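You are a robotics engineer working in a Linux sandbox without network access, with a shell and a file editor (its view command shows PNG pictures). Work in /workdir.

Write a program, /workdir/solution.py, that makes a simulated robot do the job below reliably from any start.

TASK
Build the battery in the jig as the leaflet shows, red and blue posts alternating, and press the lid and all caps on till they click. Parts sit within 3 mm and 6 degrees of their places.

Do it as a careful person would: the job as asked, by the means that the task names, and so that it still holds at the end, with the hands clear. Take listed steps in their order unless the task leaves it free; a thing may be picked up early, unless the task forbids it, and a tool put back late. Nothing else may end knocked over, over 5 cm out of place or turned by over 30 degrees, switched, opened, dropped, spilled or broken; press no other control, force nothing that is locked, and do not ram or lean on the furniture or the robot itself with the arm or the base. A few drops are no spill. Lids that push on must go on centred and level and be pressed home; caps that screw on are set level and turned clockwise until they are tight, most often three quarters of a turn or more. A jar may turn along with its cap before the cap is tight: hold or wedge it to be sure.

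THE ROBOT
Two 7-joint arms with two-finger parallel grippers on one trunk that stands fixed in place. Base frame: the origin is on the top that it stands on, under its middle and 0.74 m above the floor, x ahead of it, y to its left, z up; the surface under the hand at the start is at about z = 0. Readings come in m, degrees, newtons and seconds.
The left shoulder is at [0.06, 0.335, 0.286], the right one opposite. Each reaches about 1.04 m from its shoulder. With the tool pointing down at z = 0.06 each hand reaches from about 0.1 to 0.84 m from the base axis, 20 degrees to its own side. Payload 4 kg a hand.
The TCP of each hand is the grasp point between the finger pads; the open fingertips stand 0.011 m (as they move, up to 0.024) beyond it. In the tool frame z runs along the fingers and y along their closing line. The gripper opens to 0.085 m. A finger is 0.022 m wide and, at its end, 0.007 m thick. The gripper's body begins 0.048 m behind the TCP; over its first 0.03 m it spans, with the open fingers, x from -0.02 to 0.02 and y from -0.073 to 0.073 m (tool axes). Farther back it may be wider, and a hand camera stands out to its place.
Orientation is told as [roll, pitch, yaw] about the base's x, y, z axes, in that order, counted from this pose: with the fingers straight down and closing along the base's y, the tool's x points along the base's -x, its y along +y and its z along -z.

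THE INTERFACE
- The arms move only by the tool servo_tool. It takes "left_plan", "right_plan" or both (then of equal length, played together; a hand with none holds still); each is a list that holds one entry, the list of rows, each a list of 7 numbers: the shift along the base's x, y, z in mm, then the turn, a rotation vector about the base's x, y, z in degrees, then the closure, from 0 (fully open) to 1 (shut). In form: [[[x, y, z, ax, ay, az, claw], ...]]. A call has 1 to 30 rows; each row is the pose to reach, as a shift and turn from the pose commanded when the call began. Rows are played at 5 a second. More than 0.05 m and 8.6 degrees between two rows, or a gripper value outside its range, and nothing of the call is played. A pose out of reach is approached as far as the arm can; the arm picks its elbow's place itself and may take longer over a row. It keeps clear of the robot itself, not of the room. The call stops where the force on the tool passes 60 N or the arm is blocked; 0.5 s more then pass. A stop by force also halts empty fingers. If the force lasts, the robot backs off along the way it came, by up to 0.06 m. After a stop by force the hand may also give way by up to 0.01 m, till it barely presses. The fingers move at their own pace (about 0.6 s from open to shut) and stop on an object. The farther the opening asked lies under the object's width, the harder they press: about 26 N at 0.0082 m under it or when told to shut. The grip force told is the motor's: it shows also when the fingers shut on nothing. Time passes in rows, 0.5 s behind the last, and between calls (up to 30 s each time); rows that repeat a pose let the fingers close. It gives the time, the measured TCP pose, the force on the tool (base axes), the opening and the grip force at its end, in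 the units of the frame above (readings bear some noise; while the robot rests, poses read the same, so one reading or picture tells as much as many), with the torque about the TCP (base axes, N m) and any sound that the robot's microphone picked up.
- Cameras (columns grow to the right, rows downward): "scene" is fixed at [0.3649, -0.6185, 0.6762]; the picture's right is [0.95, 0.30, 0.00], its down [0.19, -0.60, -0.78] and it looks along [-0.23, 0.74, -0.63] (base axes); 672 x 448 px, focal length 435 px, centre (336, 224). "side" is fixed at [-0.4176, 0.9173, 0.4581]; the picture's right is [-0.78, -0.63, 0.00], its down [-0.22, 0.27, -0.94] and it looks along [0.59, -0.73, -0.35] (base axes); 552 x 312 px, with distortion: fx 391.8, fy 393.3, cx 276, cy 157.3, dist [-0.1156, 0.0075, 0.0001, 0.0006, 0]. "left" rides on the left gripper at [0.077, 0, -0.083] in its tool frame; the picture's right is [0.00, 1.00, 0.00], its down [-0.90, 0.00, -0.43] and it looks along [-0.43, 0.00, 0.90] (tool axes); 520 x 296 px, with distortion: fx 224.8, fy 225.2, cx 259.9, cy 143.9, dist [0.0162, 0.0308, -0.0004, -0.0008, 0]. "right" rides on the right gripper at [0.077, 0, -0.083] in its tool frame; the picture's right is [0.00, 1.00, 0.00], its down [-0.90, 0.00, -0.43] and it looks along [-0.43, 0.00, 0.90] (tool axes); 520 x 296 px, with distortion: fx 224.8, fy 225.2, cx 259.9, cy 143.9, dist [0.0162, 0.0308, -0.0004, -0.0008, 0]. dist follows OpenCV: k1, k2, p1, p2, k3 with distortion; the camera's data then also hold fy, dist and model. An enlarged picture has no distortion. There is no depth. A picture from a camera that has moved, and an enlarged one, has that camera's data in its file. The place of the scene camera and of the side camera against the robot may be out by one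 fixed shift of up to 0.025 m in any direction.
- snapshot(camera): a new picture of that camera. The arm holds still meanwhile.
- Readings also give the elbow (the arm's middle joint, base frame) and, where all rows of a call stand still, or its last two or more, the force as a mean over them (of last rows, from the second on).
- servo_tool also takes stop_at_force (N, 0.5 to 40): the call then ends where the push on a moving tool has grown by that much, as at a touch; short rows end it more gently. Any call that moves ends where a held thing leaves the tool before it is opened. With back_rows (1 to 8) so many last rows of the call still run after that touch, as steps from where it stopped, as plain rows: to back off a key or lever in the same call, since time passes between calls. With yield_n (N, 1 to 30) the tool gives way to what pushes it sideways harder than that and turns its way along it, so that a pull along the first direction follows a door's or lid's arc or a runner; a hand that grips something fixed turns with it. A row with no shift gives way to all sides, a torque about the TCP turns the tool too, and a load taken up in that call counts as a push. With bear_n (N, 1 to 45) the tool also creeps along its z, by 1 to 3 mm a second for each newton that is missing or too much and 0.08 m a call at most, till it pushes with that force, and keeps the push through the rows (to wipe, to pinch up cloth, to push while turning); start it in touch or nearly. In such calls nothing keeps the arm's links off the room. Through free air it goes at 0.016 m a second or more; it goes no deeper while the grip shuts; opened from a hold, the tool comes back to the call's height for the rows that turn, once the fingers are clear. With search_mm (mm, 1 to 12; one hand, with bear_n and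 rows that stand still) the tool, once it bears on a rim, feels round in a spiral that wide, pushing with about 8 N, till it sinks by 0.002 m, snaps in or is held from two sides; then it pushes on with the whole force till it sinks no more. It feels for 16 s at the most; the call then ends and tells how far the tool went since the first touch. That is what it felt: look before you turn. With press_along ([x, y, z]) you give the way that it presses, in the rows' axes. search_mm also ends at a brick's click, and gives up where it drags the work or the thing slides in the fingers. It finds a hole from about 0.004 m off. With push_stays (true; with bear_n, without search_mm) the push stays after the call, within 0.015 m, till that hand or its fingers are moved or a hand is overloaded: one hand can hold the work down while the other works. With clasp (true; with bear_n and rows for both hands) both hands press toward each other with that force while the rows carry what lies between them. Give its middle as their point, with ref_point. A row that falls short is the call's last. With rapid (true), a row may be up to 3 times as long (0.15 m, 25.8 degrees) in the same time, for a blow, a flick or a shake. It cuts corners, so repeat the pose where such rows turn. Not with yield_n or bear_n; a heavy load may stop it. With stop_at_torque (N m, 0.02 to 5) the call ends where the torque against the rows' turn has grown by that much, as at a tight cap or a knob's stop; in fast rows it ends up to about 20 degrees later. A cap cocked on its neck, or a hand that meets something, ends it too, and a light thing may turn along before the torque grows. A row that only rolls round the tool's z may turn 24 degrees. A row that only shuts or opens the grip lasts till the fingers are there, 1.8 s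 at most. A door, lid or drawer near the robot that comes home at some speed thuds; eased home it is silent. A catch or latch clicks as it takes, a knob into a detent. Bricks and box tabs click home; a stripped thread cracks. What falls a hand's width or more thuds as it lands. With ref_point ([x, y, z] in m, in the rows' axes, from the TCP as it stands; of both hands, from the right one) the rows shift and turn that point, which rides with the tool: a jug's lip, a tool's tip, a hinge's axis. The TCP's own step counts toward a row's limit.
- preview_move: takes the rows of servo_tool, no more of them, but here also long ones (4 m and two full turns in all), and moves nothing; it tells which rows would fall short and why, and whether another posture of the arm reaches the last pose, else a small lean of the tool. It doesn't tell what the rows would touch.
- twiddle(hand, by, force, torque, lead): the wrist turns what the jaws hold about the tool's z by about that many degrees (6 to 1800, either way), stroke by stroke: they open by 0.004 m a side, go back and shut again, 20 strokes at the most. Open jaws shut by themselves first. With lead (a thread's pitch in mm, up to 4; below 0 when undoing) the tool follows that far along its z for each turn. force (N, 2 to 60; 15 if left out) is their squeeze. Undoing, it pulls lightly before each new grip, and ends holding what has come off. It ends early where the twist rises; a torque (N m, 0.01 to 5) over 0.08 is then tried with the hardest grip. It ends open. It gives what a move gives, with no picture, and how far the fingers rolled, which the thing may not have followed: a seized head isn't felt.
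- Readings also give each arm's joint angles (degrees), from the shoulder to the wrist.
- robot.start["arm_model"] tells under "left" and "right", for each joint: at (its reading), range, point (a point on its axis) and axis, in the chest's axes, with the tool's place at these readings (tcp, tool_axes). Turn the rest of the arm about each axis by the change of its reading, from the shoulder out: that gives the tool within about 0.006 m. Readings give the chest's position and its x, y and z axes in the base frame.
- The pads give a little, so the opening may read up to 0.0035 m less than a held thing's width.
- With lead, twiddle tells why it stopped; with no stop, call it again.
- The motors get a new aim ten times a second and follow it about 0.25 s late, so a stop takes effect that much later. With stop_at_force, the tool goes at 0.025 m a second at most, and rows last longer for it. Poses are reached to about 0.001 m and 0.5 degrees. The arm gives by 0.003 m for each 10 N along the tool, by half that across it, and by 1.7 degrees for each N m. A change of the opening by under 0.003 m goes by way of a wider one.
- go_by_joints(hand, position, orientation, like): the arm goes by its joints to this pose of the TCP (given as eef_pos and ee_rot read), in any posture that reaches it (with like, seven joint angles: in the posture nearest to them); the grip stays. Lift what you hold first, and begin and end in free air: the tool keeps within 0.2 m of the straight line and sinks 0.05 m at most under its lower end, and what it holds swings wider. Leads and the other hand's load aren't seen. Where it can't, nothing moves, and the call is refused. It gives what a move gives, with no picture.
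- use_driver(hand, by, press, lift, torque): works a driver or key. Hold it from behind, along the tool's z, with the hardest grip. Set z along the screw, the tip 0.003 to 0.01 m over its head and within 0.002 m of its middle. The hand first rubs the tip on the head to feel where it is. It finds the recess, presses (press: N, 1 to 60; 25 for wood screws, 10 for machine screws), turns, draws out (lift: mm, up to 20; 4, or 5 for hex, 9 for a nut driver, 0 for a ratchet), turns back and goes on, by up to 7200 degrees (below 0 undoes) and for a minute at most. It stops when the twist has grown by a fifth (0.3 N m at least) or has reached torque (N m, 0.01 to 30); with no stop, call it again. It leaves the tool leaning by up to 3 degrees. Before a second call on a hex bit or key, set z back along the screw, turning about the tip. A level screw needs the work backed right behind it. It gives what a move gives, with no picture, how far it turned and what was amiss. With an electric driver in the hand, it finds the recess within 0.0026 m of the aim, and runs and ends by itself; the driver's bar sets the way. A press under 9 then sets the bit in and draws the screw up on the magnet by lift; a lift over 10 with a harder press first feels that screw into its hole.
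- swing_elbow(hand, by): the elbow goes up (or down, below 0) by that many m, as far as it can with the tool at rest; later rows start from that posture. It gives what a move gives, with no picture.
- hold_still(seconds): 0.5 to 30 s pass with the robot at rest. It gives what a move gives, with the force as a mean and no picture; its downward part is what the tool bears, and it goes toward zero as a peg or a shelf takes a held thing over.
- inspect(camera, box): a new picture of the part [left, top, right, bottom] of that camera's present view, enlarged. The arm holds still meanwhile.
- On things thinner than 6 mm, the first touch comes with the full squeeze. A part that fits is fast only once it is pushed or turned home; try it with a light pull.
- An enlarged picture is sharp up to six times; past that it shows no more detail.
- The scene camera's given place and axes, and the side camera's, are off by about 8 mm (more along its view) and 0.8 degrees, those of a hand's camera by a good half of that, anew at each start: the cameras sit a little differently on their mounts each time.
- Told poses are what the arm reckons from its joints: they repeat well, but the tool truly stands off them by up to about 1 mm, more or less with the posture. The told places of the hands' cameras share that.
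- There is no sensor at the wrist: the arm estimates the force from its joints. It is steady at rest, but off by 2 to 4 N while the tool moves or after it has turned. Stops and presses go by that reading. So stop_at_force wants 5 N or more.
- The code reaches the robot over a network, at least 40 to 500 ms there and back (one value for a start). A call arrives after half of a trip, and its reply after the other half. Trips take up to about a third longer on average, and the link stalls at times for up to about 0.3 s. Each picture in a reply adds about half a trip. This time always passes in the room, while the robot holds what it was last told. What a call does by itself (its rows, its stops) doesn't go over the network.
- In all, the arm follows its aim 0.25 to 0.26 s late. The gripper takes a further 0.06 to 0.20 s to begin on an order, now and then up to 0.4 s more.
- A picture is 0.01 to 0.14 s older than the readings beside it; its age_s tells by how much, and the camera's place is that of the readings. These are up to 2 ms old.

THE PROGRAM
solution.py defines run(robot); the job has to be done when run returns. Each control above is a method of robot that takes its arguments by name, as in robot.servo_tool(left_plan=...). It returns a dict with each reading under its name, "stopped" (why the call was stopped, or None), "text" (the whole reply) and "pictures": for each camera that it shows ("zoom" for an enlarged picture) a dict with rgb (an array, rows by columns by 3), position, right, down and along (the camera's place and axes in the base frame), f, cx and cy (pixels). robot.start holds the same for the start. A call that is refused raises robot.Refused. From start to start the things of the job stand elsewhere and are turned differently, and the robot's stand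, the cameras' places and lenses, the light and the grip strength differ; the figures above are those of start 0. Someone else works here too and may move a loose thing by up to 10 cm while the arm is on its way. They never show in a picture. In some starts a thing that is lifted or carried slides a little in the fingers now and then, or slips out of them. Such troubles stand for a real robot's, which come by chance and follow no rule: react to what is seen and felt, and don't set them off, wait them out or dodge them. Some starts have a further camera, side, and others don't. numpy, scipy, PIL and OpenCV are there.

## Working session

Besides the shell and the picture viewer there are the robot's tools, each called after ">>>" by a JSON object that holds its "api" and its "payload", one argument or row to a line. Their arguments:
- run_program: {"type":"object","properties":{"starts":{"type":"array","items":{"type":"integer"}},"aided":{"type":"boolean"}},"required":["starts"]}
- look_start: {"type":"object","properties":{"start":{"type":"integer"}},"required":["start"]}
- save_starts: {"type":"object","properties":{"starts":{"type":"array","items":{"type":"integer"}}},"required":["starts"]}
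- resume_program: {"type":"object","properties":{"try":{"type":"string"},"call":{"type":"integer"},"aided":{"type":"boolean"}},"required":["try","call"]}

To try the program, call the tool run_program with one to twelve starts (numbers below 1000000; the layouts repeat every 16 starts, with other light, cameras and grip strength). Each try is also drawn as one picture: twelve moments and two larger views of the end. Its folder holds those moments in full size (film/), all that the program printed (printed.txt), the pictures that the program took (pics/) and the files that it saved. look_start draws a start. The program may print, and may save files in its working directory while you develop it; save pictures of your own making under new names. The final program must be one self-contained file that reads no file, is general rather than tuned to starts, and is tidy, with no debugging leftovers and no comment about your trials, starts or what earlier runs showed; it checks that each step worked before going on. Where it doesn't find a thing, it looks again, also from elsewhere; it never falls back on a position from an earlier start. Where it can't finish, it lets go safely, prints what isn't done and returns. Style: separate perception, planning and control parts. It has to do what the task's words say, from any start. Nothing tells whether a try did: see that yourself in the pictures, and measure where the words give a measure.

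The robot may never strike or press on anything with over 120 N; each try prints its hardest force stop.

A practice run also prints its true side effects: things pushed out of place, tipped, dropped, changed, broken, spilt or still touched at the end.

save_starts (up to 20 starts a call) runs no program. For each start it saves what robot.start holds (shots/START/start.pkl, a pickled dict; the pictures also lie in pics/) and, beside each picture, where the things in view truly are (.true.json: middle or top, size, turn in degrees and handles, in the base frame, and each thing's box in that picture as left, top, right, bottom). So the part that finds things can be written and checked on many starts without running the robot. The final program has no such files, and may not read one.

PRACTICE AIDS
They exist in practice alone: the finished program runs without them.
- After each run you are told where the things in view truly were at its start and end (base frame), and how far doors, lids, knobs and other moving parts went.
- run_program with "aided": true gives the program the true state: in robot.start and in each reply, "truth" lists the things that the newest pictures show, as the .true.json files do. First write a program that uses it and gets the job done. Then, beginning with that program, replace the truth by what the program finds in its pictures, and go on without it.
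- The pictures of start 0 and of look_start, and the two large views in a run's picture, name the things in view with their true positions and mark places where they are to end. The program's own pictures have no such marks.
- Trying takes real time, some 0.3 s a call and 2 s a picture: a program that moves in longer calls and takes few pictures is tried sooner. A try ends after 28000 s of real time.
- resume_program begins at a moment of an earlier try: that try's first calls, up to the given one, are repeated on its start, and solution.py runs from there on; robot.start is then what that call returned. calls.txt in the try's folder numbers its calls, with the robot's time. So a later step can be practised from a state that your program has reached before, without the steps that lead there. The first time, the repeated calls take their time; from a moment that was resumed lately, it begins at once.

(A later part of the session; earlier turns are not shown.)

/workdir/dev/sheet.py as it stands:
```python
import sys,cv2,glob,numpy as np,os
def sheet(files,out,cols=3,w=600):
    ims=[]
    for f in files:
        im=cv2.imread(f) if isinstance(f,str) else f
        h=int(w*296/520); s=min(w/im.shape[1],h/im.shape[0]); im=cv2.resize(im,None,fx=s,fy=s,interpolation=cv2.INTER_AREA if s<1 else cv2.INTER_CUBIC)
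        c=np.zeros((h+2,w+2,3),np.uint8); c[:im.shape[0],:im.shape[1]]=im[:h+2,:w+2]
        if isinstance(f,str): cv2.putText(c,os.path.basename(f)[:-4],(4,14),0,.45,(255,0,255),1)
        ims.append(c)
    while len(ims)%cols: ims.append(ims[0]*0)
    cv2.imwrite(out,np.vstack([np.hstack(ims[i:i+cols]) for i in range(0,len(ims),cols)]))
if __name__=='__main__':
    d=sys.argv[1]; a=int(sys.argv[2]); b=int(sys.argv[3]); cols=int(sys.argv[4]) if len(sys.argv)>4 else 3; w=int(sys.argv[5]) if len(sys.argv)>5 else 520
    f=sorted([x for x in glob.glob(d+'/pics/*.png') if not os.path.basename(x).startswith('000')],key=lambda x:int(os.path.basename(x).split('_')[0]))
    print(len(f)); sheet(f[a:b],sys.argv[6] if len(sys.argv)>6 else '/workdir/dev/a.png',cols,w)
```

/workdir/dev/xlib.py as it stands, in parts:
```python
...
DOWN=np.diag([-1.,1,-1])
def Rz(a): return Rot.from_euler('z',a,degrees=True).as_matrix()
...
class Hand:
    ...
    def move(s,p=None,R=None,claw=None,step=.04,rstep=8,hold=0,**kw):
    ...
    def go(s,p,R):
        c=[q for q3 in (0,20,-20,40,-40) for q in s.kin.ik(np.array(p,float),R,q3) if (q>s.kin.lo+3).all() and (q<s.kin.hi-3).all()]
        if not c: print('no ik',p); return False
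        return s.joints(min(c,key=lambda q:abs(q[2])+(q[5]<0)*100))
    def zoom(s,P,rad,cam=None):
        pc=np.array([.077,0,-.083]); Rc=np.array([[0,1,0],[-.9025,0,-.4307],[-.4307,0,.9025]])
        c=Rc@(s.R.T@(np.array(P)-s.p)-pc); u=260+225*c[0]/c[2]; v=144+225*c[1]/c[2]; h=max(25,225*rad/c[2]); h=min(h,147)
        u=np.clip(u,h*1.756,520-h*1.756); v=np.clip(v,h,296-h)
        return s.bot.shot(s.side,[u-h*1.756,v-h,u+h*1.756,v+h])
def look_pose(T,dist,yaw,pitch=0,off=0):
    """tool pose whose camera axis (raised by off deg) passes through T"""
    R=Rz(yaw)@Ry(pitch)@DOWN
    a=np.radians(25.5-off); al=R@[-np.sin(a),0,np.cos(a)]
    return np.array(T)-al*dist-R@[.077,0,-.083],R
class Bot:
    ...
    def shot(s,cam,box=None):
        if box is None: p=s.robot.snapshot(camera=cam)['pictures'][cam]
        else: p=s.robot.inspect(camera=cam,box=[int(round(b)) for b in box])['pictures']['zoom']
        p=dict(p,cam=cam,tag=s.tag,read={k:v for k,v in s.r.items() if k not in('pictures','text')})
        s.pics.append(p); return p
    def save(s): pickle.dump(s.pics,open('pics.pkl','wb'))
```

View /workdir/dev/a.png

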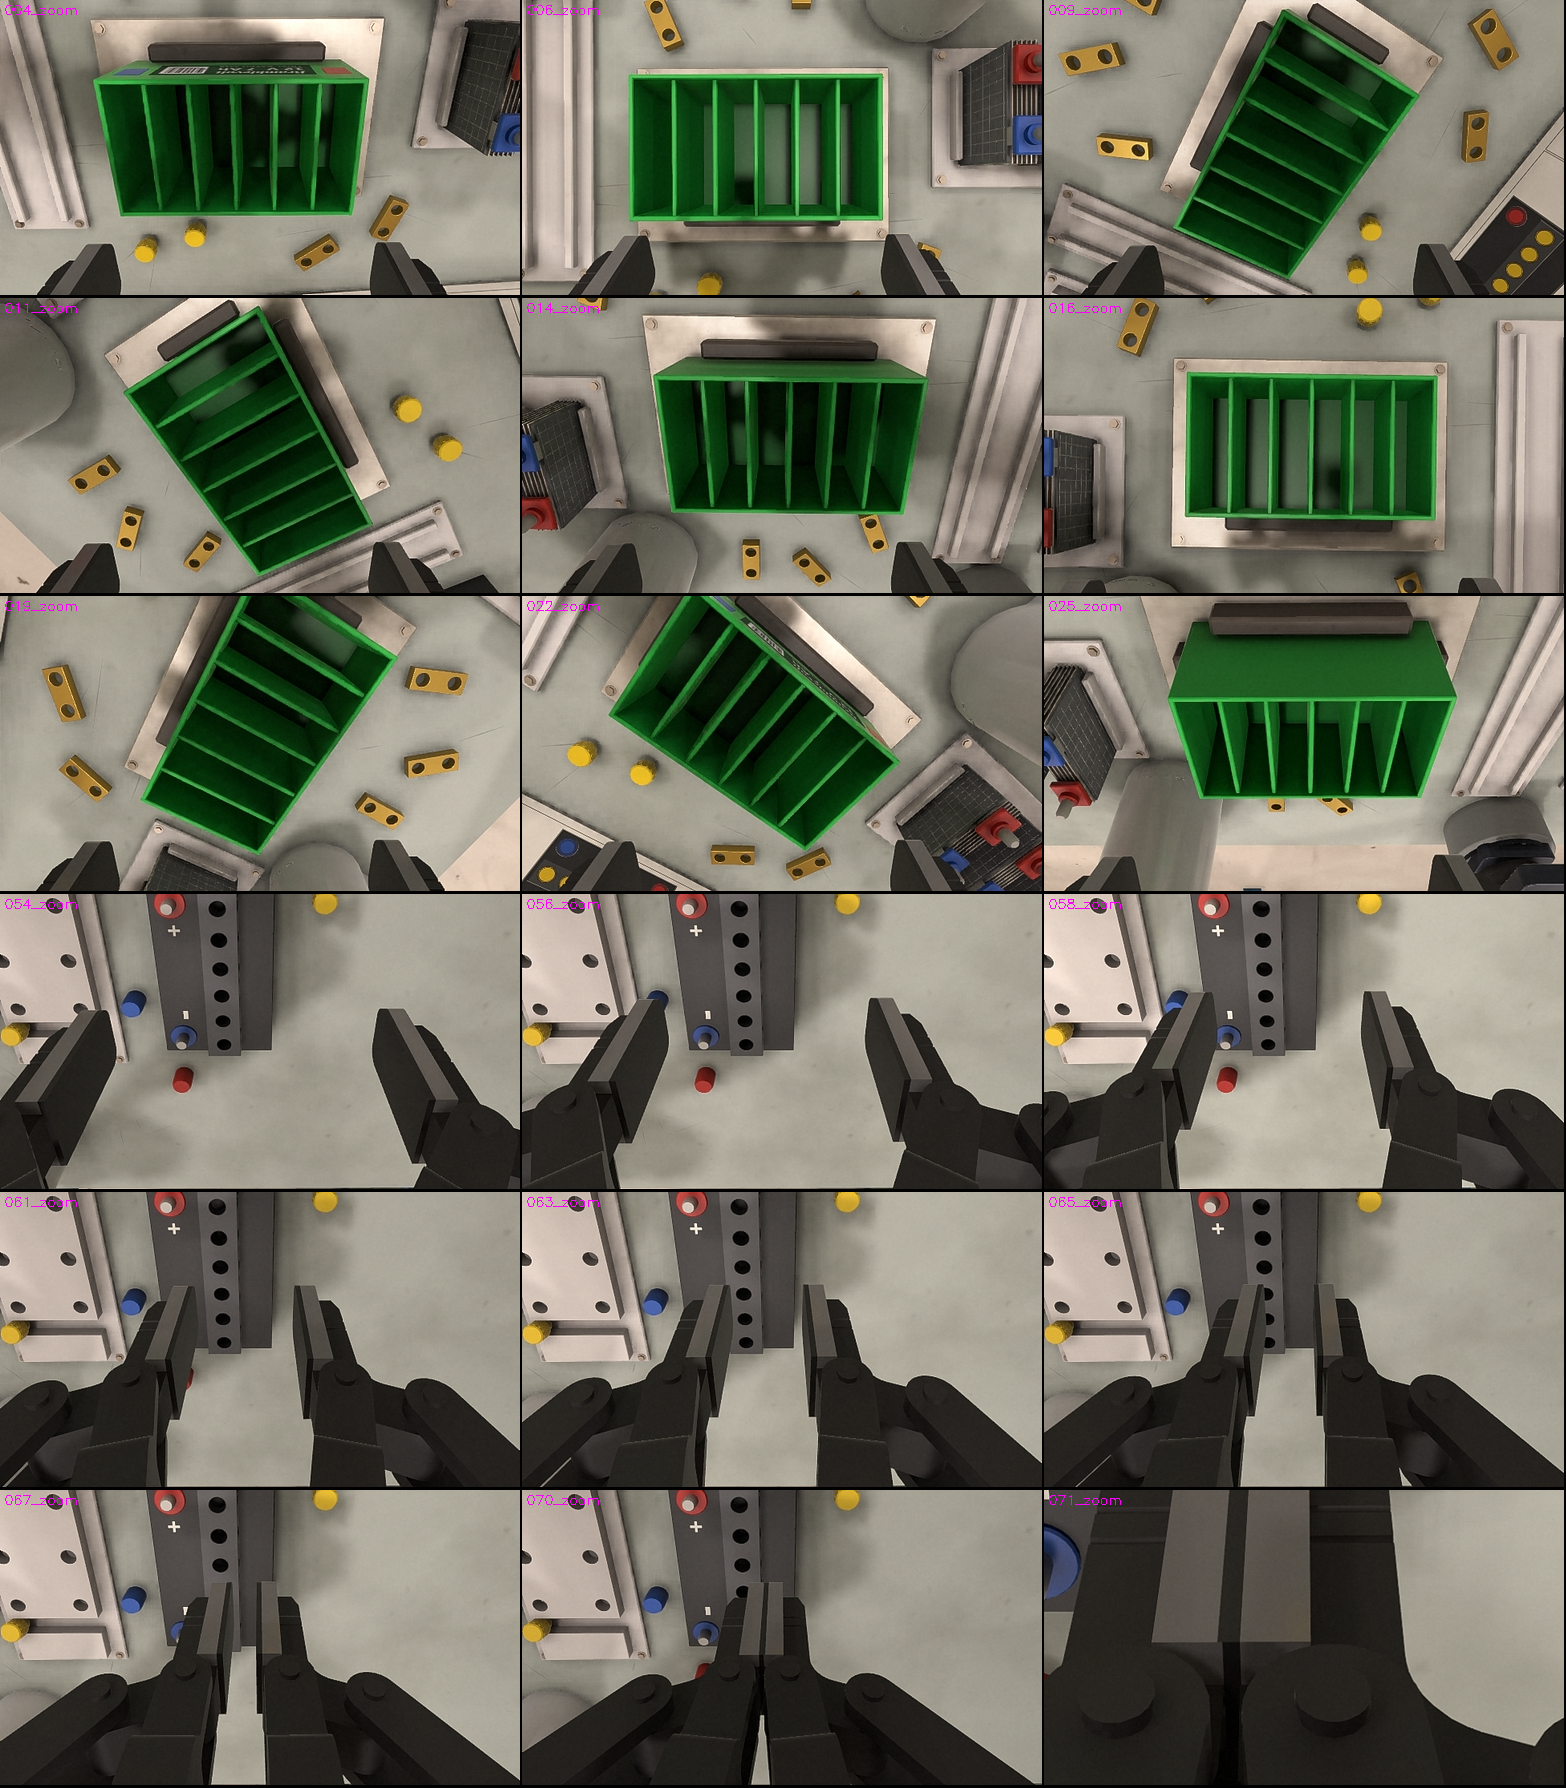

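```bash
cd /workdir; grep -n "10.4 " runs/004_start11/printed.txt | cut -c150-600; head -3 runs/004_start11/printed.txt | cut -c150-600; grep -n "t=42.8\|t=54.1" runs/004_start11/printed.txt | cut -c150-600
cat > solution.py <<'EOF'
import sys; sys.path.insert(0,'/workdir/dev')
from xlib import *
import os
def bp(p,u,v,z):
    d=p['along']+p['right']*(u-p['cx'])/p['f']+p['down']*(v-p['cy'])/p['f']
    return p['position']+d*(z-p['position'][2])/d[2]
def pj(p,P):
    d=np.array(P)-p['position']; return np.array([p['cx']+p['f']*(d@p['right'])/(d@p['along']),p['cy']+p['f']*(d@p['down'])/(d@p['along'])])
def run(robot):
    t0=time.time(); print('T0',t0,os.getpid())
    b=Bot(robot); L,R=b.L,b.R
    p=robot.start['pictures']['scene']; im=p['rgb'].astype(float)
    m=(im[...,1]>1.6*im[...,0])&(im[...,1]>1.6*im[...,2])&(im[...,1]>40)
    n,lab,st,c=cv2.connectedComponentsWithStats(m.astype(np.uint8)); k=1+np.argmax(st[1:,4])
    C=bp(p,*c[k],.05); print('case',C)
    y0=C[1]
    for x in (.08,.33):
      for dy in (.07,-.13,-.33,-.53):
        T=np.array([x,y0+dy,0]); u=pj(p,T); h=p['f']*.13/np.linalg.norm(T-p['position'])
        box=np.clip([u[0]-1.5*h,u[1]-h,u[0]+1.5*h,u[1]+h],0,[672,448,672,448])
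        if box[2]-box[0]>20 and box[3]-box[1]>20: b.shot('scene',box)
    for i in range(3):
        t=time.time(); robot.hold_still(seconds=5); print('hold',time.time()-t)
    b.save(); print('T1',time.time(),time.time()-t0)
EOF
```

```text
.2  0.6 -0.8] w=0.0852 g=0.0 None []
-0.1  0.5] w=0.0852 g=0.1 None []
2.1] w=0.0852 g=0.0 None ['right hand out of reach, approached as far as the arm can: row 3 (row 3: the arm would meet the other arm; short by 0.0 m and 4.0 degrees)']
.6  0.4  2.4] w=0.0852 g=0.1 None []
2 3. ] w=0.0852 g=0.1 None []
  0.1  0.5] w=0.0852 g=0.0 None []

-0.2] w=0.0852 g=0.0 None []
.2  0.6 -0.8] w=0.0852 g=0.0 None []
1.5 -0.9] w=0.0852 g=0.1 None []
```

>>> {"api": "run_program", "payload": {
  "starts": [1,3,5,7,9,10,12,13]
}}

```text
start 1: the program ran to its end; ended at 18 s after 11 calls; force stops 0; side effects: none; picture: runs/005_start1/film.png
truly, at the start (base frame, m): plate group middle [0.17, 0.41, 0.05], turned -90.0 degrees; plate group middle [0.17, 0.362, 0.05], turned -90.0 degrees; plate group middle [0.17, 0.314, 0.05], turned -90.0 degrees; plate group middle [0.17, 0.266, 0.05], turned -90.0 degrees; plate group middle [0.17, 0.218, 0.05], turned -90.0 degrees; plate group middle [0.17, 0.17, 0.05], turned -90.0 degrees; cell link middle [0.286, -0.135, 0.012], turned -90.0 degrees; cell link middle [0.169, -0.219, 0.005], turned -176.0 degrees; cell link middle [0.479, -0.245, 0.005], turned 63.0 degrees; cell link middle [0.197, -0.311, 0.005], turned 133.0 degrees; cell link middle [0.058, -0.093, 0.005], turned 15.0 degrees; battery lid middle [0.27, -0.335, 0.02], turned -90.0 degrees; vent cap middle [0.163, -0.132, 0.014], turned -86.0 degrees; vent cap middle [0.112, -0.235, 0.011], turned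 -117.0 degrees; vent cap middle [0.03, -0.463, 0.011], turned 153.0 degrees; vent cap middle [0.197, -0.255, 0.011], turned 175.0 degrees
truly, at the end (base frame, m): plate group middle [0.17, 0.41, 0.05], turned -90.0 degrees; plate group middle [0.17, 0.362, 0.05], turned -90.0 degrees; plate group middle [0.17, 0.314, 0.05], turned -90.0 degrees; plate group middle [0.17, 0.266, 0.05], turned -90.0 degrees; plate group middle [0.17, 0.218, 0.05], turned -90.0 degrees; plate group middle [0.17, 0.17, 0.05], turned -90.0 degrees; cell link middle [0.286, -0.135, 0.012], turned -90.0 degrees; cell link middle [0.169, -0.219, 0.005], turned -176.0 degrees; cell link middle [0.479, -0.245, 0.005], turned 63.0 degrees; cell link middle [0.197, -0.311, 0.005], turned 133.0 degrees; cell link middle [0.058, -0.093, 0.005], turned 15.0 degrees; battery lid middle [0.27, -0.335, 0.02], turned -90.0 degrees; vent cap middle [0.163, -0.132, 0.014], turned -86.0 degrees; vent cap middle [0.112, -0.235, 0.011], turned -117.0 degrees; vent cap middle [0.03, -0.463, 0.011], turned 153.0 degrees; vent cap middle [0.197, -0.255, 0.011], turned 175.0 degrees
T0 1797996389.7533877 1164
case [ 0.2064 -0.0146  0.05  ]
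hold 3.7724697589874268
hold 4.374544143676758
hold 4.686574220657349
T1 1797996409.3712556 19.617868661880493

start 3: the program ran to its end; ended at 20 s after 11 calls; force stops 0; side effects: none; picture: runs/005_start3/film.png
truly, at the start (base frame, m): plate group middle [0.17, 0.31, 0.05], turned -90.0 degrees; plate group middle [0.17, 0.262, 0.05], turned -90.0 degrees; plate group middle [0.17, 0.214, 0.05], turned -90.0 degrees; plate group middle [0.17, 0.166, 0.05], turned -90.0 degrees; plate group middle [0.17, 0.118, 0.05], turned -90.0 degrees; plate group middle [0.17, 0.07, 0.05], turned -90.0 degrees; cell link middle [0.016, -0.223, 0.005], turned 172.0 degrees; cell link middle [0.154, 0.031, 0.005], turned 1.0 degrees; cell link middle [0.255, -0.581, 0.005], turned -89.0 degrees; cell link middle [0.289, 0.054, 0.005], turned 147.0 degrees; cell link middle [0.101, -0.086, 0.005], turned 72.0 degrees; battery lid middle [0.371, -0.459, 0.02], turned -177.0 degrees; vent cap middle [0.179, -0.304, 0.017], turned -3.0 degrees; vent cap middle [0.086, -0.193, 0.011], turned -81.0 degrees; vent cap middle [0.019, -0.566, 0.011], turned -28.0 degrees; vent cap middle [0.09, -0.152, 0.011], turned -127.0 degrees
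truly, at the end (base frame, m): plate group middle [0.17, 0.31, 0.05], turned -90.0 degrees; plate group middle [0.17, 0.262, 0.05], turned -90.0 degrees; plate group middle [0.17, 0.214, 0.05], turned -90.0 degrees; plate group middle [0.17, 0.166, 0.05], turned -90.0 degrees; plate group middle [0.17, 0.118, 0.05], turned -90.0 degrees; plate group middle [0.17, 0.07, 0.05], turned -90.0 degrees; cell link middle [0.016, -0.223, 0.005], turned 172.0 degrees; cell link middle [0.154, 0.031, 0.005], turned 1.0 degrees; cell link middle [0.255, -0.581, 0.005], turned -89.0 degrees; cell link middle [0.289, 0.054, 0.005], turned 147.0 degrees; cell link middle [0.101, -0.086, 0.005], turned 72.0 degrees; battery lid middle [0.371, -0.459, 0.02], turned -177.0 degrees; vent cap middle [0.179, -0.304, 0.017], turned -3.0 degrees; vent cap middle [0.086, -0.193, 0.011], turned -81.0 degrees; vent cap middle [0.019, -0.566, 0.011], turned -28.0 degrees; vent cap middle [0.09, -0.152, 0.011], turned -127.0 degrees
T0 1797996414.609278 1201
case [ 0.1847 -0.0937  0.05  ]
hold 5.0296924114227295
hold 4.2865118980407715
hold 5.243295669555664
T1 1797996436.6570857 22.047808408737183

start 5: the program ran to its end; ended at 18 s after 11 calls; force stops 0; side effects: none; picture: runs/005_start5/film.png
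truly, at the start (base frame, m): plate group middle [0.17, 0.31, 0.05], turned -90.0 degrees; plate group middle [0.17, 0.262, 0.05], turned -90.0 degrees; plate group middle [0.17, 0.214, 0.05], turned -90.0 degrees; plate group middle [0.17, 0.166, 0.05], turned -90.0 degrees; plate group middle [0.17, 0.118, 0.05], turned -90.0 degrees; plate group middle [0.17, 0.07, 0.05], turned -90.0 degrees; cell link middle [0.272, -0.439, 0.005], turned 88.0 degrees; cell link middle [0.065, -0.154, 0.005], turned -82.0 degrees; cell link middle [0.037, -0.587, 0.005], turned -106.0 degrees; cell link middle [0.217, -0.469, 0.005], turned -54.0 degrees; cell link middle [0.225, -0.353, 0.005], turned 59.0 degrees; battery lid middle [0.408, -0.42, 0.02], turned 88.0 degrees; vent cap middle [0.072, -0.019, 0.011], turned 26.0 degrees; vent cap middle [0.33, -0.192, 0.011], turned -107.0 degrees; vent cap middle [0.335, -0.148, 0.011], turned -19.0 degrees; vent cap middle [0.389, -0.277, 0.011], turned 56.0 degrees
truly, at the end (base frame, m): plate group middle [0.17, 0.31, 0.05], turned -90.0 degrees; plate group middle [0.17, 0.262, 0.05], turned -90.0 degrees; plate group middle [0.17, 0.214, 0.05], turned -90.0 degrees; plate group middle [0.17, 0.166, 0.05], turned -90.0 degrees; plate group middle [0.17, 0.118, 0.05], turned -90.0 degrees; plate group middle [0.17, 0.07, 0.05], turned -90.0 degrees; cell link middle [0.272, -0.439, 0.005], turned 88.0 degrees; cell link middle [0.065, -0.154, 0.005], turned -82.0 degrees; cell link middle [0.037, -0.587, 0.005], turned -106.0 degrees; cell link middle [0.217, -0.469, 0.005], turned -54.0 degrees; cell link middle [0.225, -0.353, 0.005], turned 59.0 degrees; battery lid middle [0.408, -0.42, 0.02], turned 88.0 degrees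; vent cap middle [0.072, -0.019, 0.011], turned 26.0 degrees; vent cap middle [0.33, -0.192, 0.011], turned -107.0 degrees; vent cap middle [0.335, -0.148, 0.011], turned -19.0 degrees; vent cap middle [0.389, -0.277, 0.011], turned 56.0 degrees
T0 1797996409.6216161 1188
case [ 0.1947 -0.0906  0.05  ]
hold 3.4289612770080566
hold 5.156358003616333
hold 3.589928150177002
T1 1797996429.7543101 20.132694959640503

start 7: the program ran to its end; ended at 20 s after 11 calls; force stops 0; side effects: none; picture: runs/005_start7/film.png
truly, at the start (base frame, m): plate group middle [0.17, 0.21, 0.05], turned -90.0 degrees; plate group middle [0.17, 0.162, 0.05], turned -90.0 degrees; plate group middle [0.17, 0.114, 0.05], turned -90.0 degrees; plate group middle [0.17, 0.066, 0.05], turned -90.0 degrees; plate group middle [0.17, 0.018, 0.05], turned -90.0 degrees; plate group middle [0.17, -0.03, 0.05], turned -90.0 degrees; cell link middle [0.19, -0.576, 0.005], turned 109.0 degrees; cell link middle [0.116, -0.094, 0.01], turned -57.0 degrees; cell link middle [0.315, -0.281, 0.005], turned -79.0 degrees; cell link middle [0.052, -0.183, 0.005], turned -2.0 degrees; cell link middle [0.202, -0.491, 0.005], turned -90.0 degrees; battery lid middle [0.275, -0.522, 0.02], turned -88.0 degrees; vent cap middle [0.088, -0.252, 0.011], turned -155.0 degrees; vent cap middle [0.048, -0.691, 0.011], turned -89.0 degrees; vent cap middle [0.102, -0.416, 0.011], turned -148.0 degrees; vent cap middle [0.436, -0.515, 0.011], turned -85.0 degrees
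truly, at the end (base frame, m): plate group middle [0.17, 0.21, 0.05], turned -90.0 degrees; plate group middle [0.17, 0.162, 0.05], turned -90.0 degrees; plate group middle [0.17, 0.114, 0.05], turned -90.0 degrees; plate group middle [0.17, 0.066, 0.05], turned -90.0 degrees; plate group middle [0.17, 0.018, 0.05], turned -90.0 degrees; plate group middle [0.17, -0.03, 0.05], turned -90.0 degrees; cell link middle [0.19, -0.576, 0.005], turned 109.0 degrees; cell link middle [0.116, -0.094, 0.01], turned -57.0 degrees; cell link middle [0.315, -0.281, 0.005], turned -79.0 degrees; cell link middle [0.052, -0.183, 0.005], turned -2.0 degrees; cell link middle [0.202, -0.491, 0.005], turned -90.0 degrees; battery lid middle [0.275, -0.522, 0.02], turned -88.0 degrees; vent cap middle [0.088, -0.252, 0.011], turned -155.0 degrees; vent cap middle [0.048, -0.691, 0.011], turned -89.0 degrees; vent cap middle [0.102, -0.416, 0.011], turned -148.0 degrees; vent cap middle [0.436, -0.515, 0.011], turned -85.0 degrees
T0 1797996391.3803384 1179
case [ 0.2052 -0.202   0.05  ]
hold 3.683345317840576
hold 4.499194622039795
hold 5.140518426895142
T1 1797996412.6868157 21.306478023529053

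start 9: the program ran to its end; ended at 23 s after 11 calls; force stops 0; side effects: none; picture: runs/005_start9/film.png
truly, at the start (base frame, m): plate group middle [0.17, 0.31, 0.05], turned -90.0 degrees; plate group middle [0.17, 0.262, 0.05], turned -90.0 degrees; plate group middle [0.17, 0.214, 0.05], turned -90.0 degrees; plate group middle [0.17, 0.166, 0.05], turned -90.0 degrees; plate group middle [0.17, 0.118, 0.05], turned -90.0 degrees; plate group middle [0.17, 0.07, 0.05], turned -90.0 degrees; cell link middle [0.144, -0.225, 0.008], turned 172.0 degrees; cell link middle [0.307, 0.057, 0.005], turned -12.0 degrees; cell link middle [0.042, -0.127, 0.005], turned -58.0 degrees; cell link middle [0.225, -0.232, 0.008], turned 178.0 degrees; cell link middle [0.32, -0.098, 0.005], turned -60.0 degrees; battery lid middle [0.348, -0.52, 0.02], turned 120.0 degrees; vent cap middle [0.281, -0.163, 0.011], turned 149.0 degrees; vent cap middle [0.024, -0.461, 0.011], turned 4.0 degrees; vent cap middle [0.347, -0.232, 0.011], turned 98.0 degrees; vent cap middle [0.139, -0.307, 0.017], turned 99.0 degrees
truly, at the end (base frame, m): plate group middle [0.17, 0.31, 0.05], turned -90.0 degrees; plate group middle [0.17, 0.262, 0.05], turned -90.0 degrees; plate group middle [0.17, 0.214, 0.05], turned -90.0 degrees; plate group middle [0.17, 0.166, 0.05], turned -90.0 degrees; plate group middle [0.17, 0.118, 0.05], turned -90.0 degrees; plate group middle [0.17, 0.07, 0.05], turned -90.0 degrees; cell link middle [0.144, -0.225, 0.008], turned 172.0 degrees; cell link middle [0.307, 0.057, 0.005], turned -12.0 degrees; cell link middle [0.042, -0.127, 0.005], turned -58.0 degrees; cell link middle [0.225, -0.232, 0.008], turned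 178.0 degrees; cell link middle [0.32, -0.098, 0.005], turned -60.0 degrees; battery lid middle [0.348, -0.52, 0.02], turned 120.0 degrees; vent cap middle [0.281, -0.163, 0.011], turned 149.0 degrees; vent cap middle [0.024, -0.461, 0.011], turned 4.0 degrees; vent cap middle [0.347, -0.232, 0.011], turned 98.0 degrees; vent cap middle [0.139, -0.307, 0.017], turned 99.0 degrees
T0 1797996415.3440952 1209
case [ 0.2096 -0.1231  0.05  ]
hold 3.181734323501587
hold 4.586074352264404
hold 4.139583110809326
T1 1797996436.936796 21.59270167350769

start 10: the program ran to its end; ended at 18 s after 11 calls; force stops 0; side effects: none; picture: runs/005_start10/film.png
truly, at the start (base frame, m): plate group middle [0.17, 0.21, 0.05], turned -90.0 degrees; plate group middle [0.17, 0.162, 0.05], turned -90.0 degrees; plate group middle [0.17, 0.114, 0.05], turned -90.0 degrees; plate group middle [0.17, 0.066, 0.05], turned -90.0 degrees; plate group middle [0.17, 0.018, 0.05], turned -90.0 degrees; plate group middle [0.17, -0.03, 0.05], turned -90.0 degrees; cell link middle [0.31, -0.273, 0.005], turned -35.0 degrees; cell link middle [0.178, -0.083, 0.01], turned 83.0 degrees; cell link middle [0.241, -0.483, 0.005], turned -132.0 degrees; cell link middle [0.012, -0.63, 0.005], turned -28.0 degrees; cell link middle [0.014, -0.164, 0.005], turned 144.0 degrees; battery lid middle [0.274, -0.669, 0.02], turned 88.0 degrees; vent cap middle [0.095, -0.196, 0.011], turned 13.0 degrees; vent cap middle [0.232, -0.55, 0.011], turned -139.0 degrees; vent cap middle [0.089, -0.267, 0.011], turned 98.0 degrees; vent cap middle [0.322, -0.324, 0.011], turned -34.0 degrees
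truly, at the end (base frame, m): plate group middle [0.17, 0.21, 0.05], turned -90.0 degrees; plate group middle [0.17, 0.162, 0.05], turned -90.0 degrees; plate group middle [0.17, 0.114, 0.05], turned -90.0 degrees; plate group middle [0.17, 0.066, 0.05], turned -90.0 degrees; plate group middle [0.17, 0.018, 0.05], turned -90.0 degrees; plate group middle [0.17, -0.03, 0.05], turned -90.0 degrees; cell link middle [0.31, -0.273, 0.005], turned -35.0 degrees; cell link middle [0.178, -0.083, 0.01], turned 83.0 degrees; cell link middle [0.241, -0.483, 0.005], turned -132.0 degrees; cell link middle [0.012, -0.63, 0.005], turned -28.0 degrees; cell link middle [0.014, -0.164, 0.005], turned 144.0 degrees; battery lid middle [0.274, -0.669, 0.02], turned 88.0 degrees; vent cap middle [0.095, -0.196, 0.011], turned 13.0 degrees; vent cap middle [0.232, -0.55, 0.011], turned -139.0 degrees; vent cap middle [0.089, -0.267, 0.011], turned 98.0 degrees; vent cap middle [0.322, -0.324, 0.011], turned -34.0 degrees
T0 1797996415.394991 1213
case [ 0.2161 -0.2275  0.05  ]
hold 2.8973827362060547
hold 4.049309730529785
hold 4.629176616668701
T1 1797996434.0219731 18.626983642578125

start 12: the program ran to its end; ended at 22 s after 11 calls; force stops 0; side effects: none; picture: runs/005_start12/film.png
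truly, at the start (base frame, m): plate group middle [0.17, 0.21, 0.05], turned -90.0 degrees; plate group middle [0.17, 0.162, 0.05], turned -90.0 degrees; plate group middle [0.17, 0.114, 0.05], turned -90.0 degrees; plate group middle [0.17, 0.066, 0.05], turned -90.0 degrees; plate group middle [0.17, 0.018, 0.05], turned -90.0 degrees; plate group middle [0.17, -0.03, 0.05], turned -90.0 degrees; cell link middle [0.244, -0.375, 0.019], turned 46.0 degrees; cell link middle [0.199, -0.503, 0.005], turned 46.0 degrees; cell link middle [0.168, -0.32, 0.008], turned -171.0 degrees; cell link middle [0.0, -0.573, 0.005], turned 135.0 degrees; cell link middle [0.358, -0.267, 0.005], turned 175.0 degrees; battery lid middle [0.338, -0.509, 0.02], turned -175.0 degrees; vent cap middle [0.094, -0.22, 0.011], turned 147.0 degrees; vent cap middle [0.039, -0.196, 0.011], turned 107.0 degrees; vent cap middle [0.019, -0.674, 0.011], turned 125.0 degrees; vent cap middle [0.124, -0.73, 0.011], turned -98.0 degrees
truly, at the end (base frame, m): plate group middle [0.17, 0.21, 0.05], turned -90.0 degrees; plate group middle [0.17, 0.162, 0.05], turned -90.0 degrees; plate group middle [0.17, 0.114, 0.05], turned -90.0 degrees; plate group middle [0.17, 0.066, 0.05], turned -90.0 degrees; plate group middle [0.17, 0.018, 0.05], turned -90.0 degrees; plate group middle [0.17, -0.03, 0.05], turned -90.0 degrees; cell link middle [0.244, -0.375, 0.019], turned 46.0 degrees; cell link middle [0.199, -0.503, 0.005], turned 46.0 degrees; cell link middle [0.168, -0.32, 0.008], turned -171.0 degrees; cell link middle [0.0, -0.573, 0.005], turned 135.0 degrees; cell link middle [0.358, -0.267, 0.005], turned 175.0 degrees; battery lid middle [0.338, -0.509, 0.02], turned -175.0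 degrees; vent cap middle [0.094, -0.22, 0.011], turned 147.0 degrees; vent cap middle [0.039, -0.196, 0.011], turned 107.0 degrees; vent cap middle [0.019, -0.674, 0.011], turned 125.0 degrees; vent cap middle [0.124, -0.73, 0.011], turned -98.0 degrees
T0 1797996389.925774 1168
case [ 0.2069 -0.1934  0.05  ]
hold 4.293548107147217
hold 5.799014329910278
hold 5.04050612449646
T1 1797996414.5935974 24.667824029922485

start 13: the program ran to its end; ended at 20 s after 11 calls; force stops 0; side effects: none; picture: runs/005_start13/film.png
truly, at the start (base frame, m): plate group middle [0.17, 0.31, 0.05], turned -90.0 degrees; plate group middle [0.17, 0.262, 0.05], turned -90.0 degrees; plate group middle [0.17, 0.214, 0.05], turned -90.0 degrees; plate group middle [0.17, 0.166, 0.05], turned -90.0 degrees; plate group middle [0.17, 0.118, 0.05], turned -90.0 degrees; plate group middle [0.17, 0.07, 0.05], turned -90.0 degrees; cell link middle [0.295, -0.335, 0.005], turned 68.0 degrees; cell link middle [0.078, -0.14, 0.005], turned 63.0 degrees; cell link middle [0.219, 0.019, 0.01], turned -45.0 degrees; cell link middle [0.022, -0.145, 0.005], turned -113.0 degrees; cell link middle [0.302, 0.06, 0.005], turned -51.0 degrees; battery lid middle [0.392, -0.447, 0.02], turned 19.0 degrees; vent cap middle [0.237, -0.362, 0.011], turned -156.0 degrees; vent cap middle [0.135, -0.274, 0.017], turned 97.0 degrees; vent cap middle [0.022, -0.4, 0.011], turned -32.0 degrees; vent cap middle [0.267, -0.469, 0.011], turned 129.0 degrees
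truly, at the end (base frame, m): plate group middle [0.17, 0.31, 0.05], turned -90.0 degrees; plate group middle [0.17, 0.262, 0.05], turned -90.0 degrees; plate group middle [0.17, 0.214, 0.05], turned -90.0 degrees; plate group middle [0.17, 0.166, 0.05], turned -90.0 degrees; plate group middle [0.17, 0.118, 0.05], turned -90.0 degrees; plate group middle [0.17, 0.07, 0.05], turned -90.0 degrees; cell link middle [0.295, -0.335, 0.005], turned 68.0 degrees; cell link middle [0.078, -0.14, 0.005], turned 63.0 degrees; cell link middle [0.219, 0.019, 0.01], turned -45.0 degrees; cell link middle [0.022, -0.145, 0.005], turned -113.0 degrees; cell link middle [0.302, 0.06, 0.005], turned -51.0 degrees; battery lid middle [0.392, -0.447, 0.02], turned 19.0 degrees; vent cap middle [0.237, -0.362, 0.011], turned -156.0 degrees; vent cap middle [0.135, -0.274, 0.017], turned 97.0 degrees; vent cap middle [0.022, -0.4, 0.011], turned -32.0 degrees; vent cap middle [0.267, -0.469, 0.011], turned 129.0 degrees
T0 1797996388.7624574 1151
case [ 0.2207 -0.0802  0.05  ]
hold 3.7427384853363037
hold 5.541208744049072
hold 5.317086935043335
T1 1797996411.4674358 22.704979181289673
```

```bash
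cd /workdir; python3 -c "
import sys,glob; sys.path.insert(0,'dev')
from sheet import sheet
f=[]
for s,ids in ((1,(2,6,3)),(5,(1,2,3)),(7,(1,2,3)),(9,(2,6,3)),(12,(2,6,3)),(13,(2,3,5))):
    g=sorted(glob.glob(f'runs/005_start{s}/pics/*zoom.png')); f+=[g[i-1] for i in ids]
import cv2,numpy as np
ims=[cv2.resize(cv2.imread(x),(504,336),interpolation=cv2.INTER_AREA) for x in f]
cv2.imwrite('dev/a.png',np.vstack([np.hstack(ims[i:i+3]) for i in range(0,18,3)]))
"
```

```text
(no output)
```

View /workdir/dev/a.png

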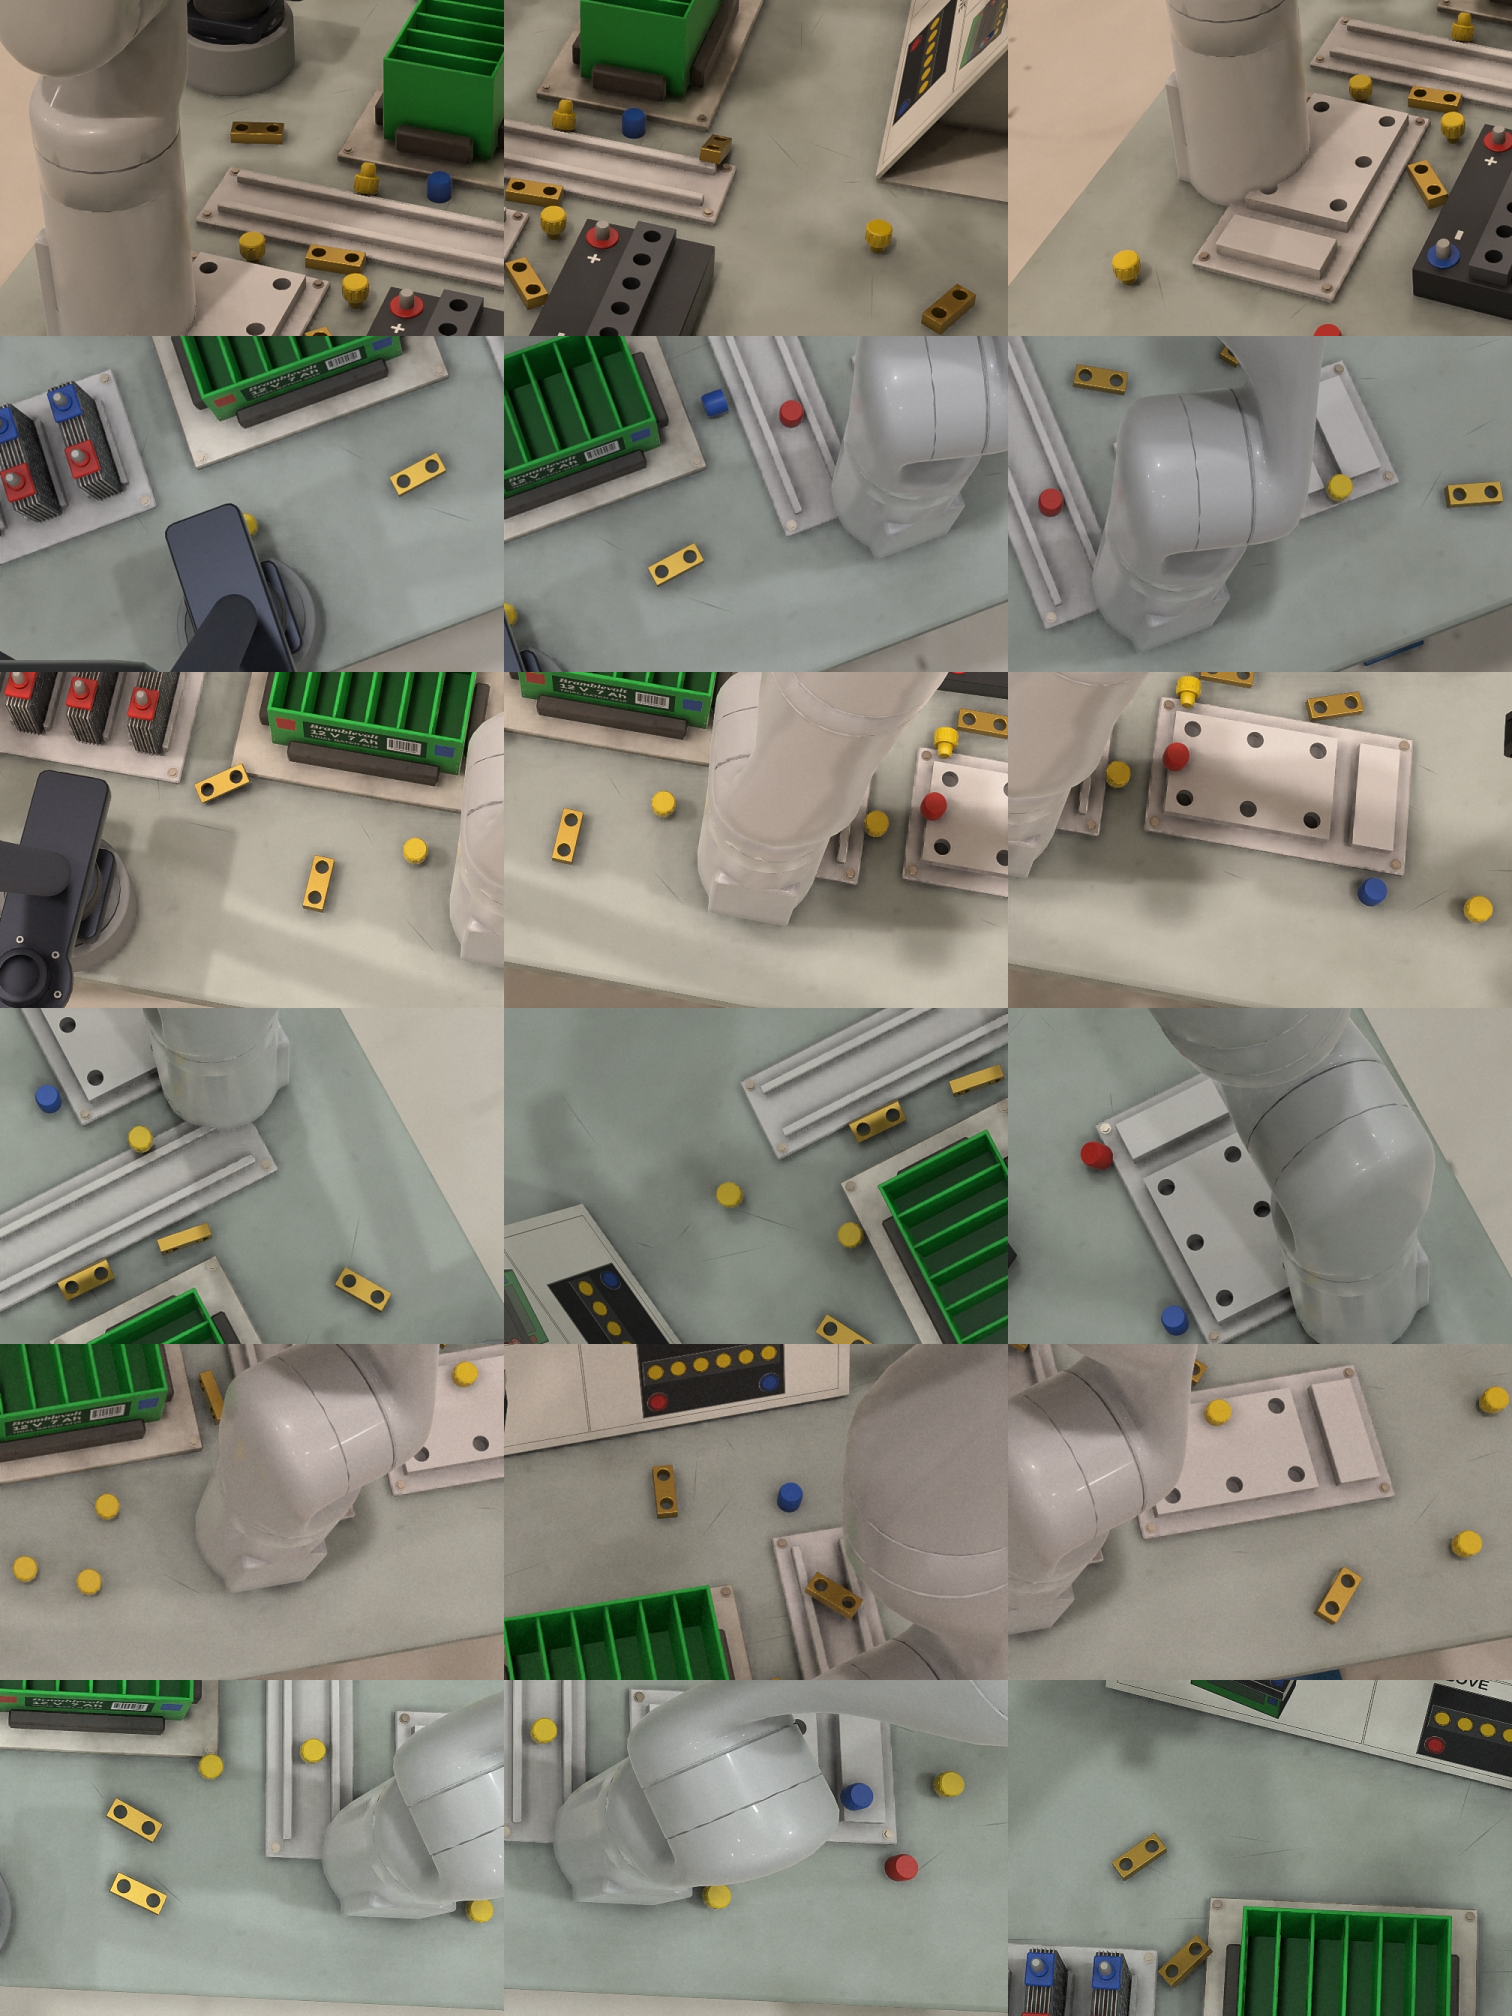

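```bash
cd /workdir; cat > solution.py <<'EOF'
import sys; sys.path.insert(0,'/workdir/dev')
from xlib import *
def run(robot):
    sys.stdout=open('log.txt','w',buffering=1)
    b=Bot(robot); L,R=b.L,b.R
    def views(H,tag,T,rad,vs):
        b.tag=tag
        for yaw,pit,d in vs:
            if H.go(*look_pose(T,d,yaw,pit,8)): H.zoom(T,rad)
    C=[.215,.15,.075]
    L.go([.3,.65,.3],DOWN)
    views(R,'case',C,.085,((0,0,.22),(-60,15,.22),(-120,-10,.25),(-179,0,.2),(-179,20,.3),(130,0,.22),(179,-20,.22),(-90,-25,.25),(-90,25,.2)))
    views(R,'ventdown',[.313,.115,.011],.02,((-90,0,.2),(-30,0,.2),(-30,20,.19)))
    views(R,'blue',[.318,.033,.011],.025,((-30,0,.19),(-100,-30,.19),(-170,0,.18)))
    views(R,'linktray',[.175,-.025,.01],.12,((-170,0,.3),(-90,0,.3),(-90,25,.3)))
    views(R,'lid',[.289,-.154,.03],.085,((-170,0,.22),(-90,10,.22),(-10,20,.22),(-179,-35,.22),(-110,0,.22)))
    views(R,'lidpost',[.26,-.093,.03],.02,((-110,0,.17),(-179,-30,.17)))
    views(R,'ventlying',[.201,-.13,.009],.02,((-179,-15,.18),(120,-15,.18),(90,-30,.18)))
    views(R,'captray',[.125,-.18,.01],.085,((110,-25,.28),(170,-25,.25),(140,-45,.28)))
    views(R,'link',[.31,-.282,.005],.025,((170,-25,.17),(110,-10,.17),(-110,-10,.17),(-20,22,.17)))
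    R.go([.35,-.2,.25],Rz(-90)@DOWN)
    b.tag='mast'
    for yaw,pit,d,z in((179,-45,.35,.1),(150,-55,.4,.15),(150,-30,.4,.05)):
        if R.go(*look_pose([0,0,z],d,yaw,pit,8)): b.shot('right',[70,0,450,216])
    R.go([.35,-.2,.3],Rz(-90)@DOWN)
    R.go([.35,-.4,.3],Rz(-90)@DOWN)
    views(L,'group',[.17,.56,.06],.065,((0,20,.24),(60,20,.24),(150,0,.24),(179,-35,.22),(-135,-35,.22),(-90,-45,.2),(-90,-10,.22)))
    views(L,'grouptop',[.17,.56,.08],.03,((-90,-10,.17),(-90,-50,.17),(-150,-20,.17),(179,-50,.17)))
    views(L,'rack',[.17,.44,.03],.11,((-170,-30,.3),(-130,-20,.33)))
    L.go([.33,.3,.33],Rz(150)@DOWN)
    views(L,'case',C,.085,((150,0,.24),(90,0,.22),(30,10,.25),(90,-25,.25),(179,-15,.22)))
    b.tag='gripper'
    L.go([.25,.1,.3],Rz(90)@DOWN)
    T=[.25,.1,.42]
    R.go(*look_pose(T,.42,90,-55,8))
    for yaw,c in ((90,0),(179,0),(135,0)):
        L.go([.25,.1,.3],Rz(yaw)@DOWN); R.zoom(T,.2)
        if yaw==90:
            for c in (0,.4,.65,.8,1): L.move(claw=c); R.zoom([.25,.1,.34],.075)
        if yaw==179: R.zoom([.25,.1,.34],.075)
    b.save()
EOF
```

```text
(no output)
```

>>> {"api": "run_program", "payload": {
  "starts": [2]
}}

```text
start 2: the program ran to its end; ended at 285 s after 126 calls; force stops 0; side effects: none; picture: runs/006_start2/film.png
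truly, at the start (base frame, m): plate group middle [0.17, 0.56, 0.05], turned -90.0 degrees; plate group middle [0.17, 0.512, 0.05], turned -90.0 degrees; plate group middle [0.17, 0.464, 0.05], turned -90.0 degrees; plate group middle [0.17, 0.416, 0.05], turned -90.0 degrees; plate group middle [0.17, 0.368, 0.05], turned -90.0 degrees; plate group middle [0.17, 0.32, 0.05], turned -90.0 degrees; cell link middle [0.09, 0.103, 0.005], turned 57.0 degrees; cell link middle [0.008, -0.261, 0.005], turned 2.0 degrees; cell link middle [0.223, 0.03, 0.005], turned 164.0 degrees; cell link middle [0.31, -0.282, 0.005], turned -173.0 degrees; cell link middle [0.058, 0.245, 0.005], turned 164.0 degrees; battery lid middle [0.289, -0.154, 0.02], turned -87.0 degrees; vent cap middle [0.201, -0.13, 0.009], turned -89.0 degrees; vent cap middle [0.128, 0.003, 0.017], turned -15.0 degrees; vent cap middle [0.098, 0.046, 0.011], turned -139.0 degrees; vent cap middle [0.313, 0.115, 0.011], turned 100.0 degrees
truly, at the end (base frame, m): plate group middle [0.17, 0.56, 0.05], turned -90.0 degrees; plate group middle [0.17, 0.512, 0.05], turned -90.0 degrees; plate group middle [0.17, 0.464, 0.05], turned -90.0 degrees; plate group middle [0.17, 0.416, 0.05], turned -90.0 degrees; plate group middle [0.17, 0.368, 0.05], turned -90.0 degrees; plate group middle [0.17, 0.32, 0.05], turned -90.0 degrees; cell link middle [0.09, 0.103, 0.005], turned 57.0 degrees; cell link middle [0.008, -0.261, 0.005], turned 2.0 degrees; cell link middle [0.223, 0.03, 0.005], turned 164.0 degrees; cell link middle [0.31, -0.282, 0.005], turned -173.0 degrees; cell link middle [0.058, 0.245, 0.005], turned 164.0 degrees; battery lid middle [0.289, -0.154, 0.02], turned -87.0 degrees; vent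 cap middle [0.201, -0.13, 0.009], turned -89.0 degrees; vent cap middle [0.128, 0.003, 0.017], turned -15.0 degrees; vent cap middle [0.098, 0.046, 0.011], turned -139.0 degrees; vent cap middle [0.313, 0.115, 0.011], turned 100.0 degrees
```

```bash
cd /workdir; grep -v "^joints\|^   dq\|^move" runs/006_start2/log.txt | cut -c1-300; grep "^   dq" runs/006_start2/log.txt | awk -F'[][]' '{n=split($2,a," "); m=0; for(i=1;i<=n;i++){v=a[i]<0?-a[i]:a[i]; if(v>m)m=v}; printf "%s ",m}'; echo; python3 -c "
import pickle
P=pickle.load(open('runs/006_start2/pics.pkl','rb')); print([(i,p['tag']) for i,p in enumerate(P) if i==0 or P[i-1]['tag']!=p['tag']],len(P))"; python3 dev/sheet.py runs/006_start2 9 30 3 520 dev/a.png;  python3 dev/sheet.py runs/006_start2 30 51 3 520 dev/b.png; python3 dev/sheet.py runs/006_start2 51 72 3 520 dev/c.png
```

```text
no ik [0.215  0.214  0.2166]
no ik [ 0.175  -0.0989  0.1997]
no ik [ 0.2014 -0.1307  0.1006]
no ik [ 0.201  -0.1545  0.0972]
no ik [ 0.1538 -0.2592  0.1738]
3.2 0.1 0.2 0.7 0.4 0.4 0.8 0.8 3.1 1.6 3.2 1.9 0.5 0.6 0.2 2.1 2.7 2.5 3.7 3.5 0.2 3.1 2.2 0.6 0.6 0.4 0.6 0.3 1.3 1.5 2.4 0.9 0.2 0.2 7 5.2 12.4 3.5 2.6 2.6 0.9 1.3 1.4 2.3 1.8 1.5 0.8 0.4 0.2 0.2 1.9 3.5 0.7 7.9 0.9 1.8 10.6 0.7 10.6 11.4 11.9 
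[(0, 'case'), (8, 'ventdown'), (11, 'blue'), (14, 'linktray'), (16, 'lid'), (21, 'lidpost'), (23, 'ventlying'), (24, 'captray'), (26, 'link'), (30, 'mast'), (33, 'group'), (40, 'grouptop'), (44, 'rack'), (46, 'case'), (51, 'gripper')] 60
60
60
60
```

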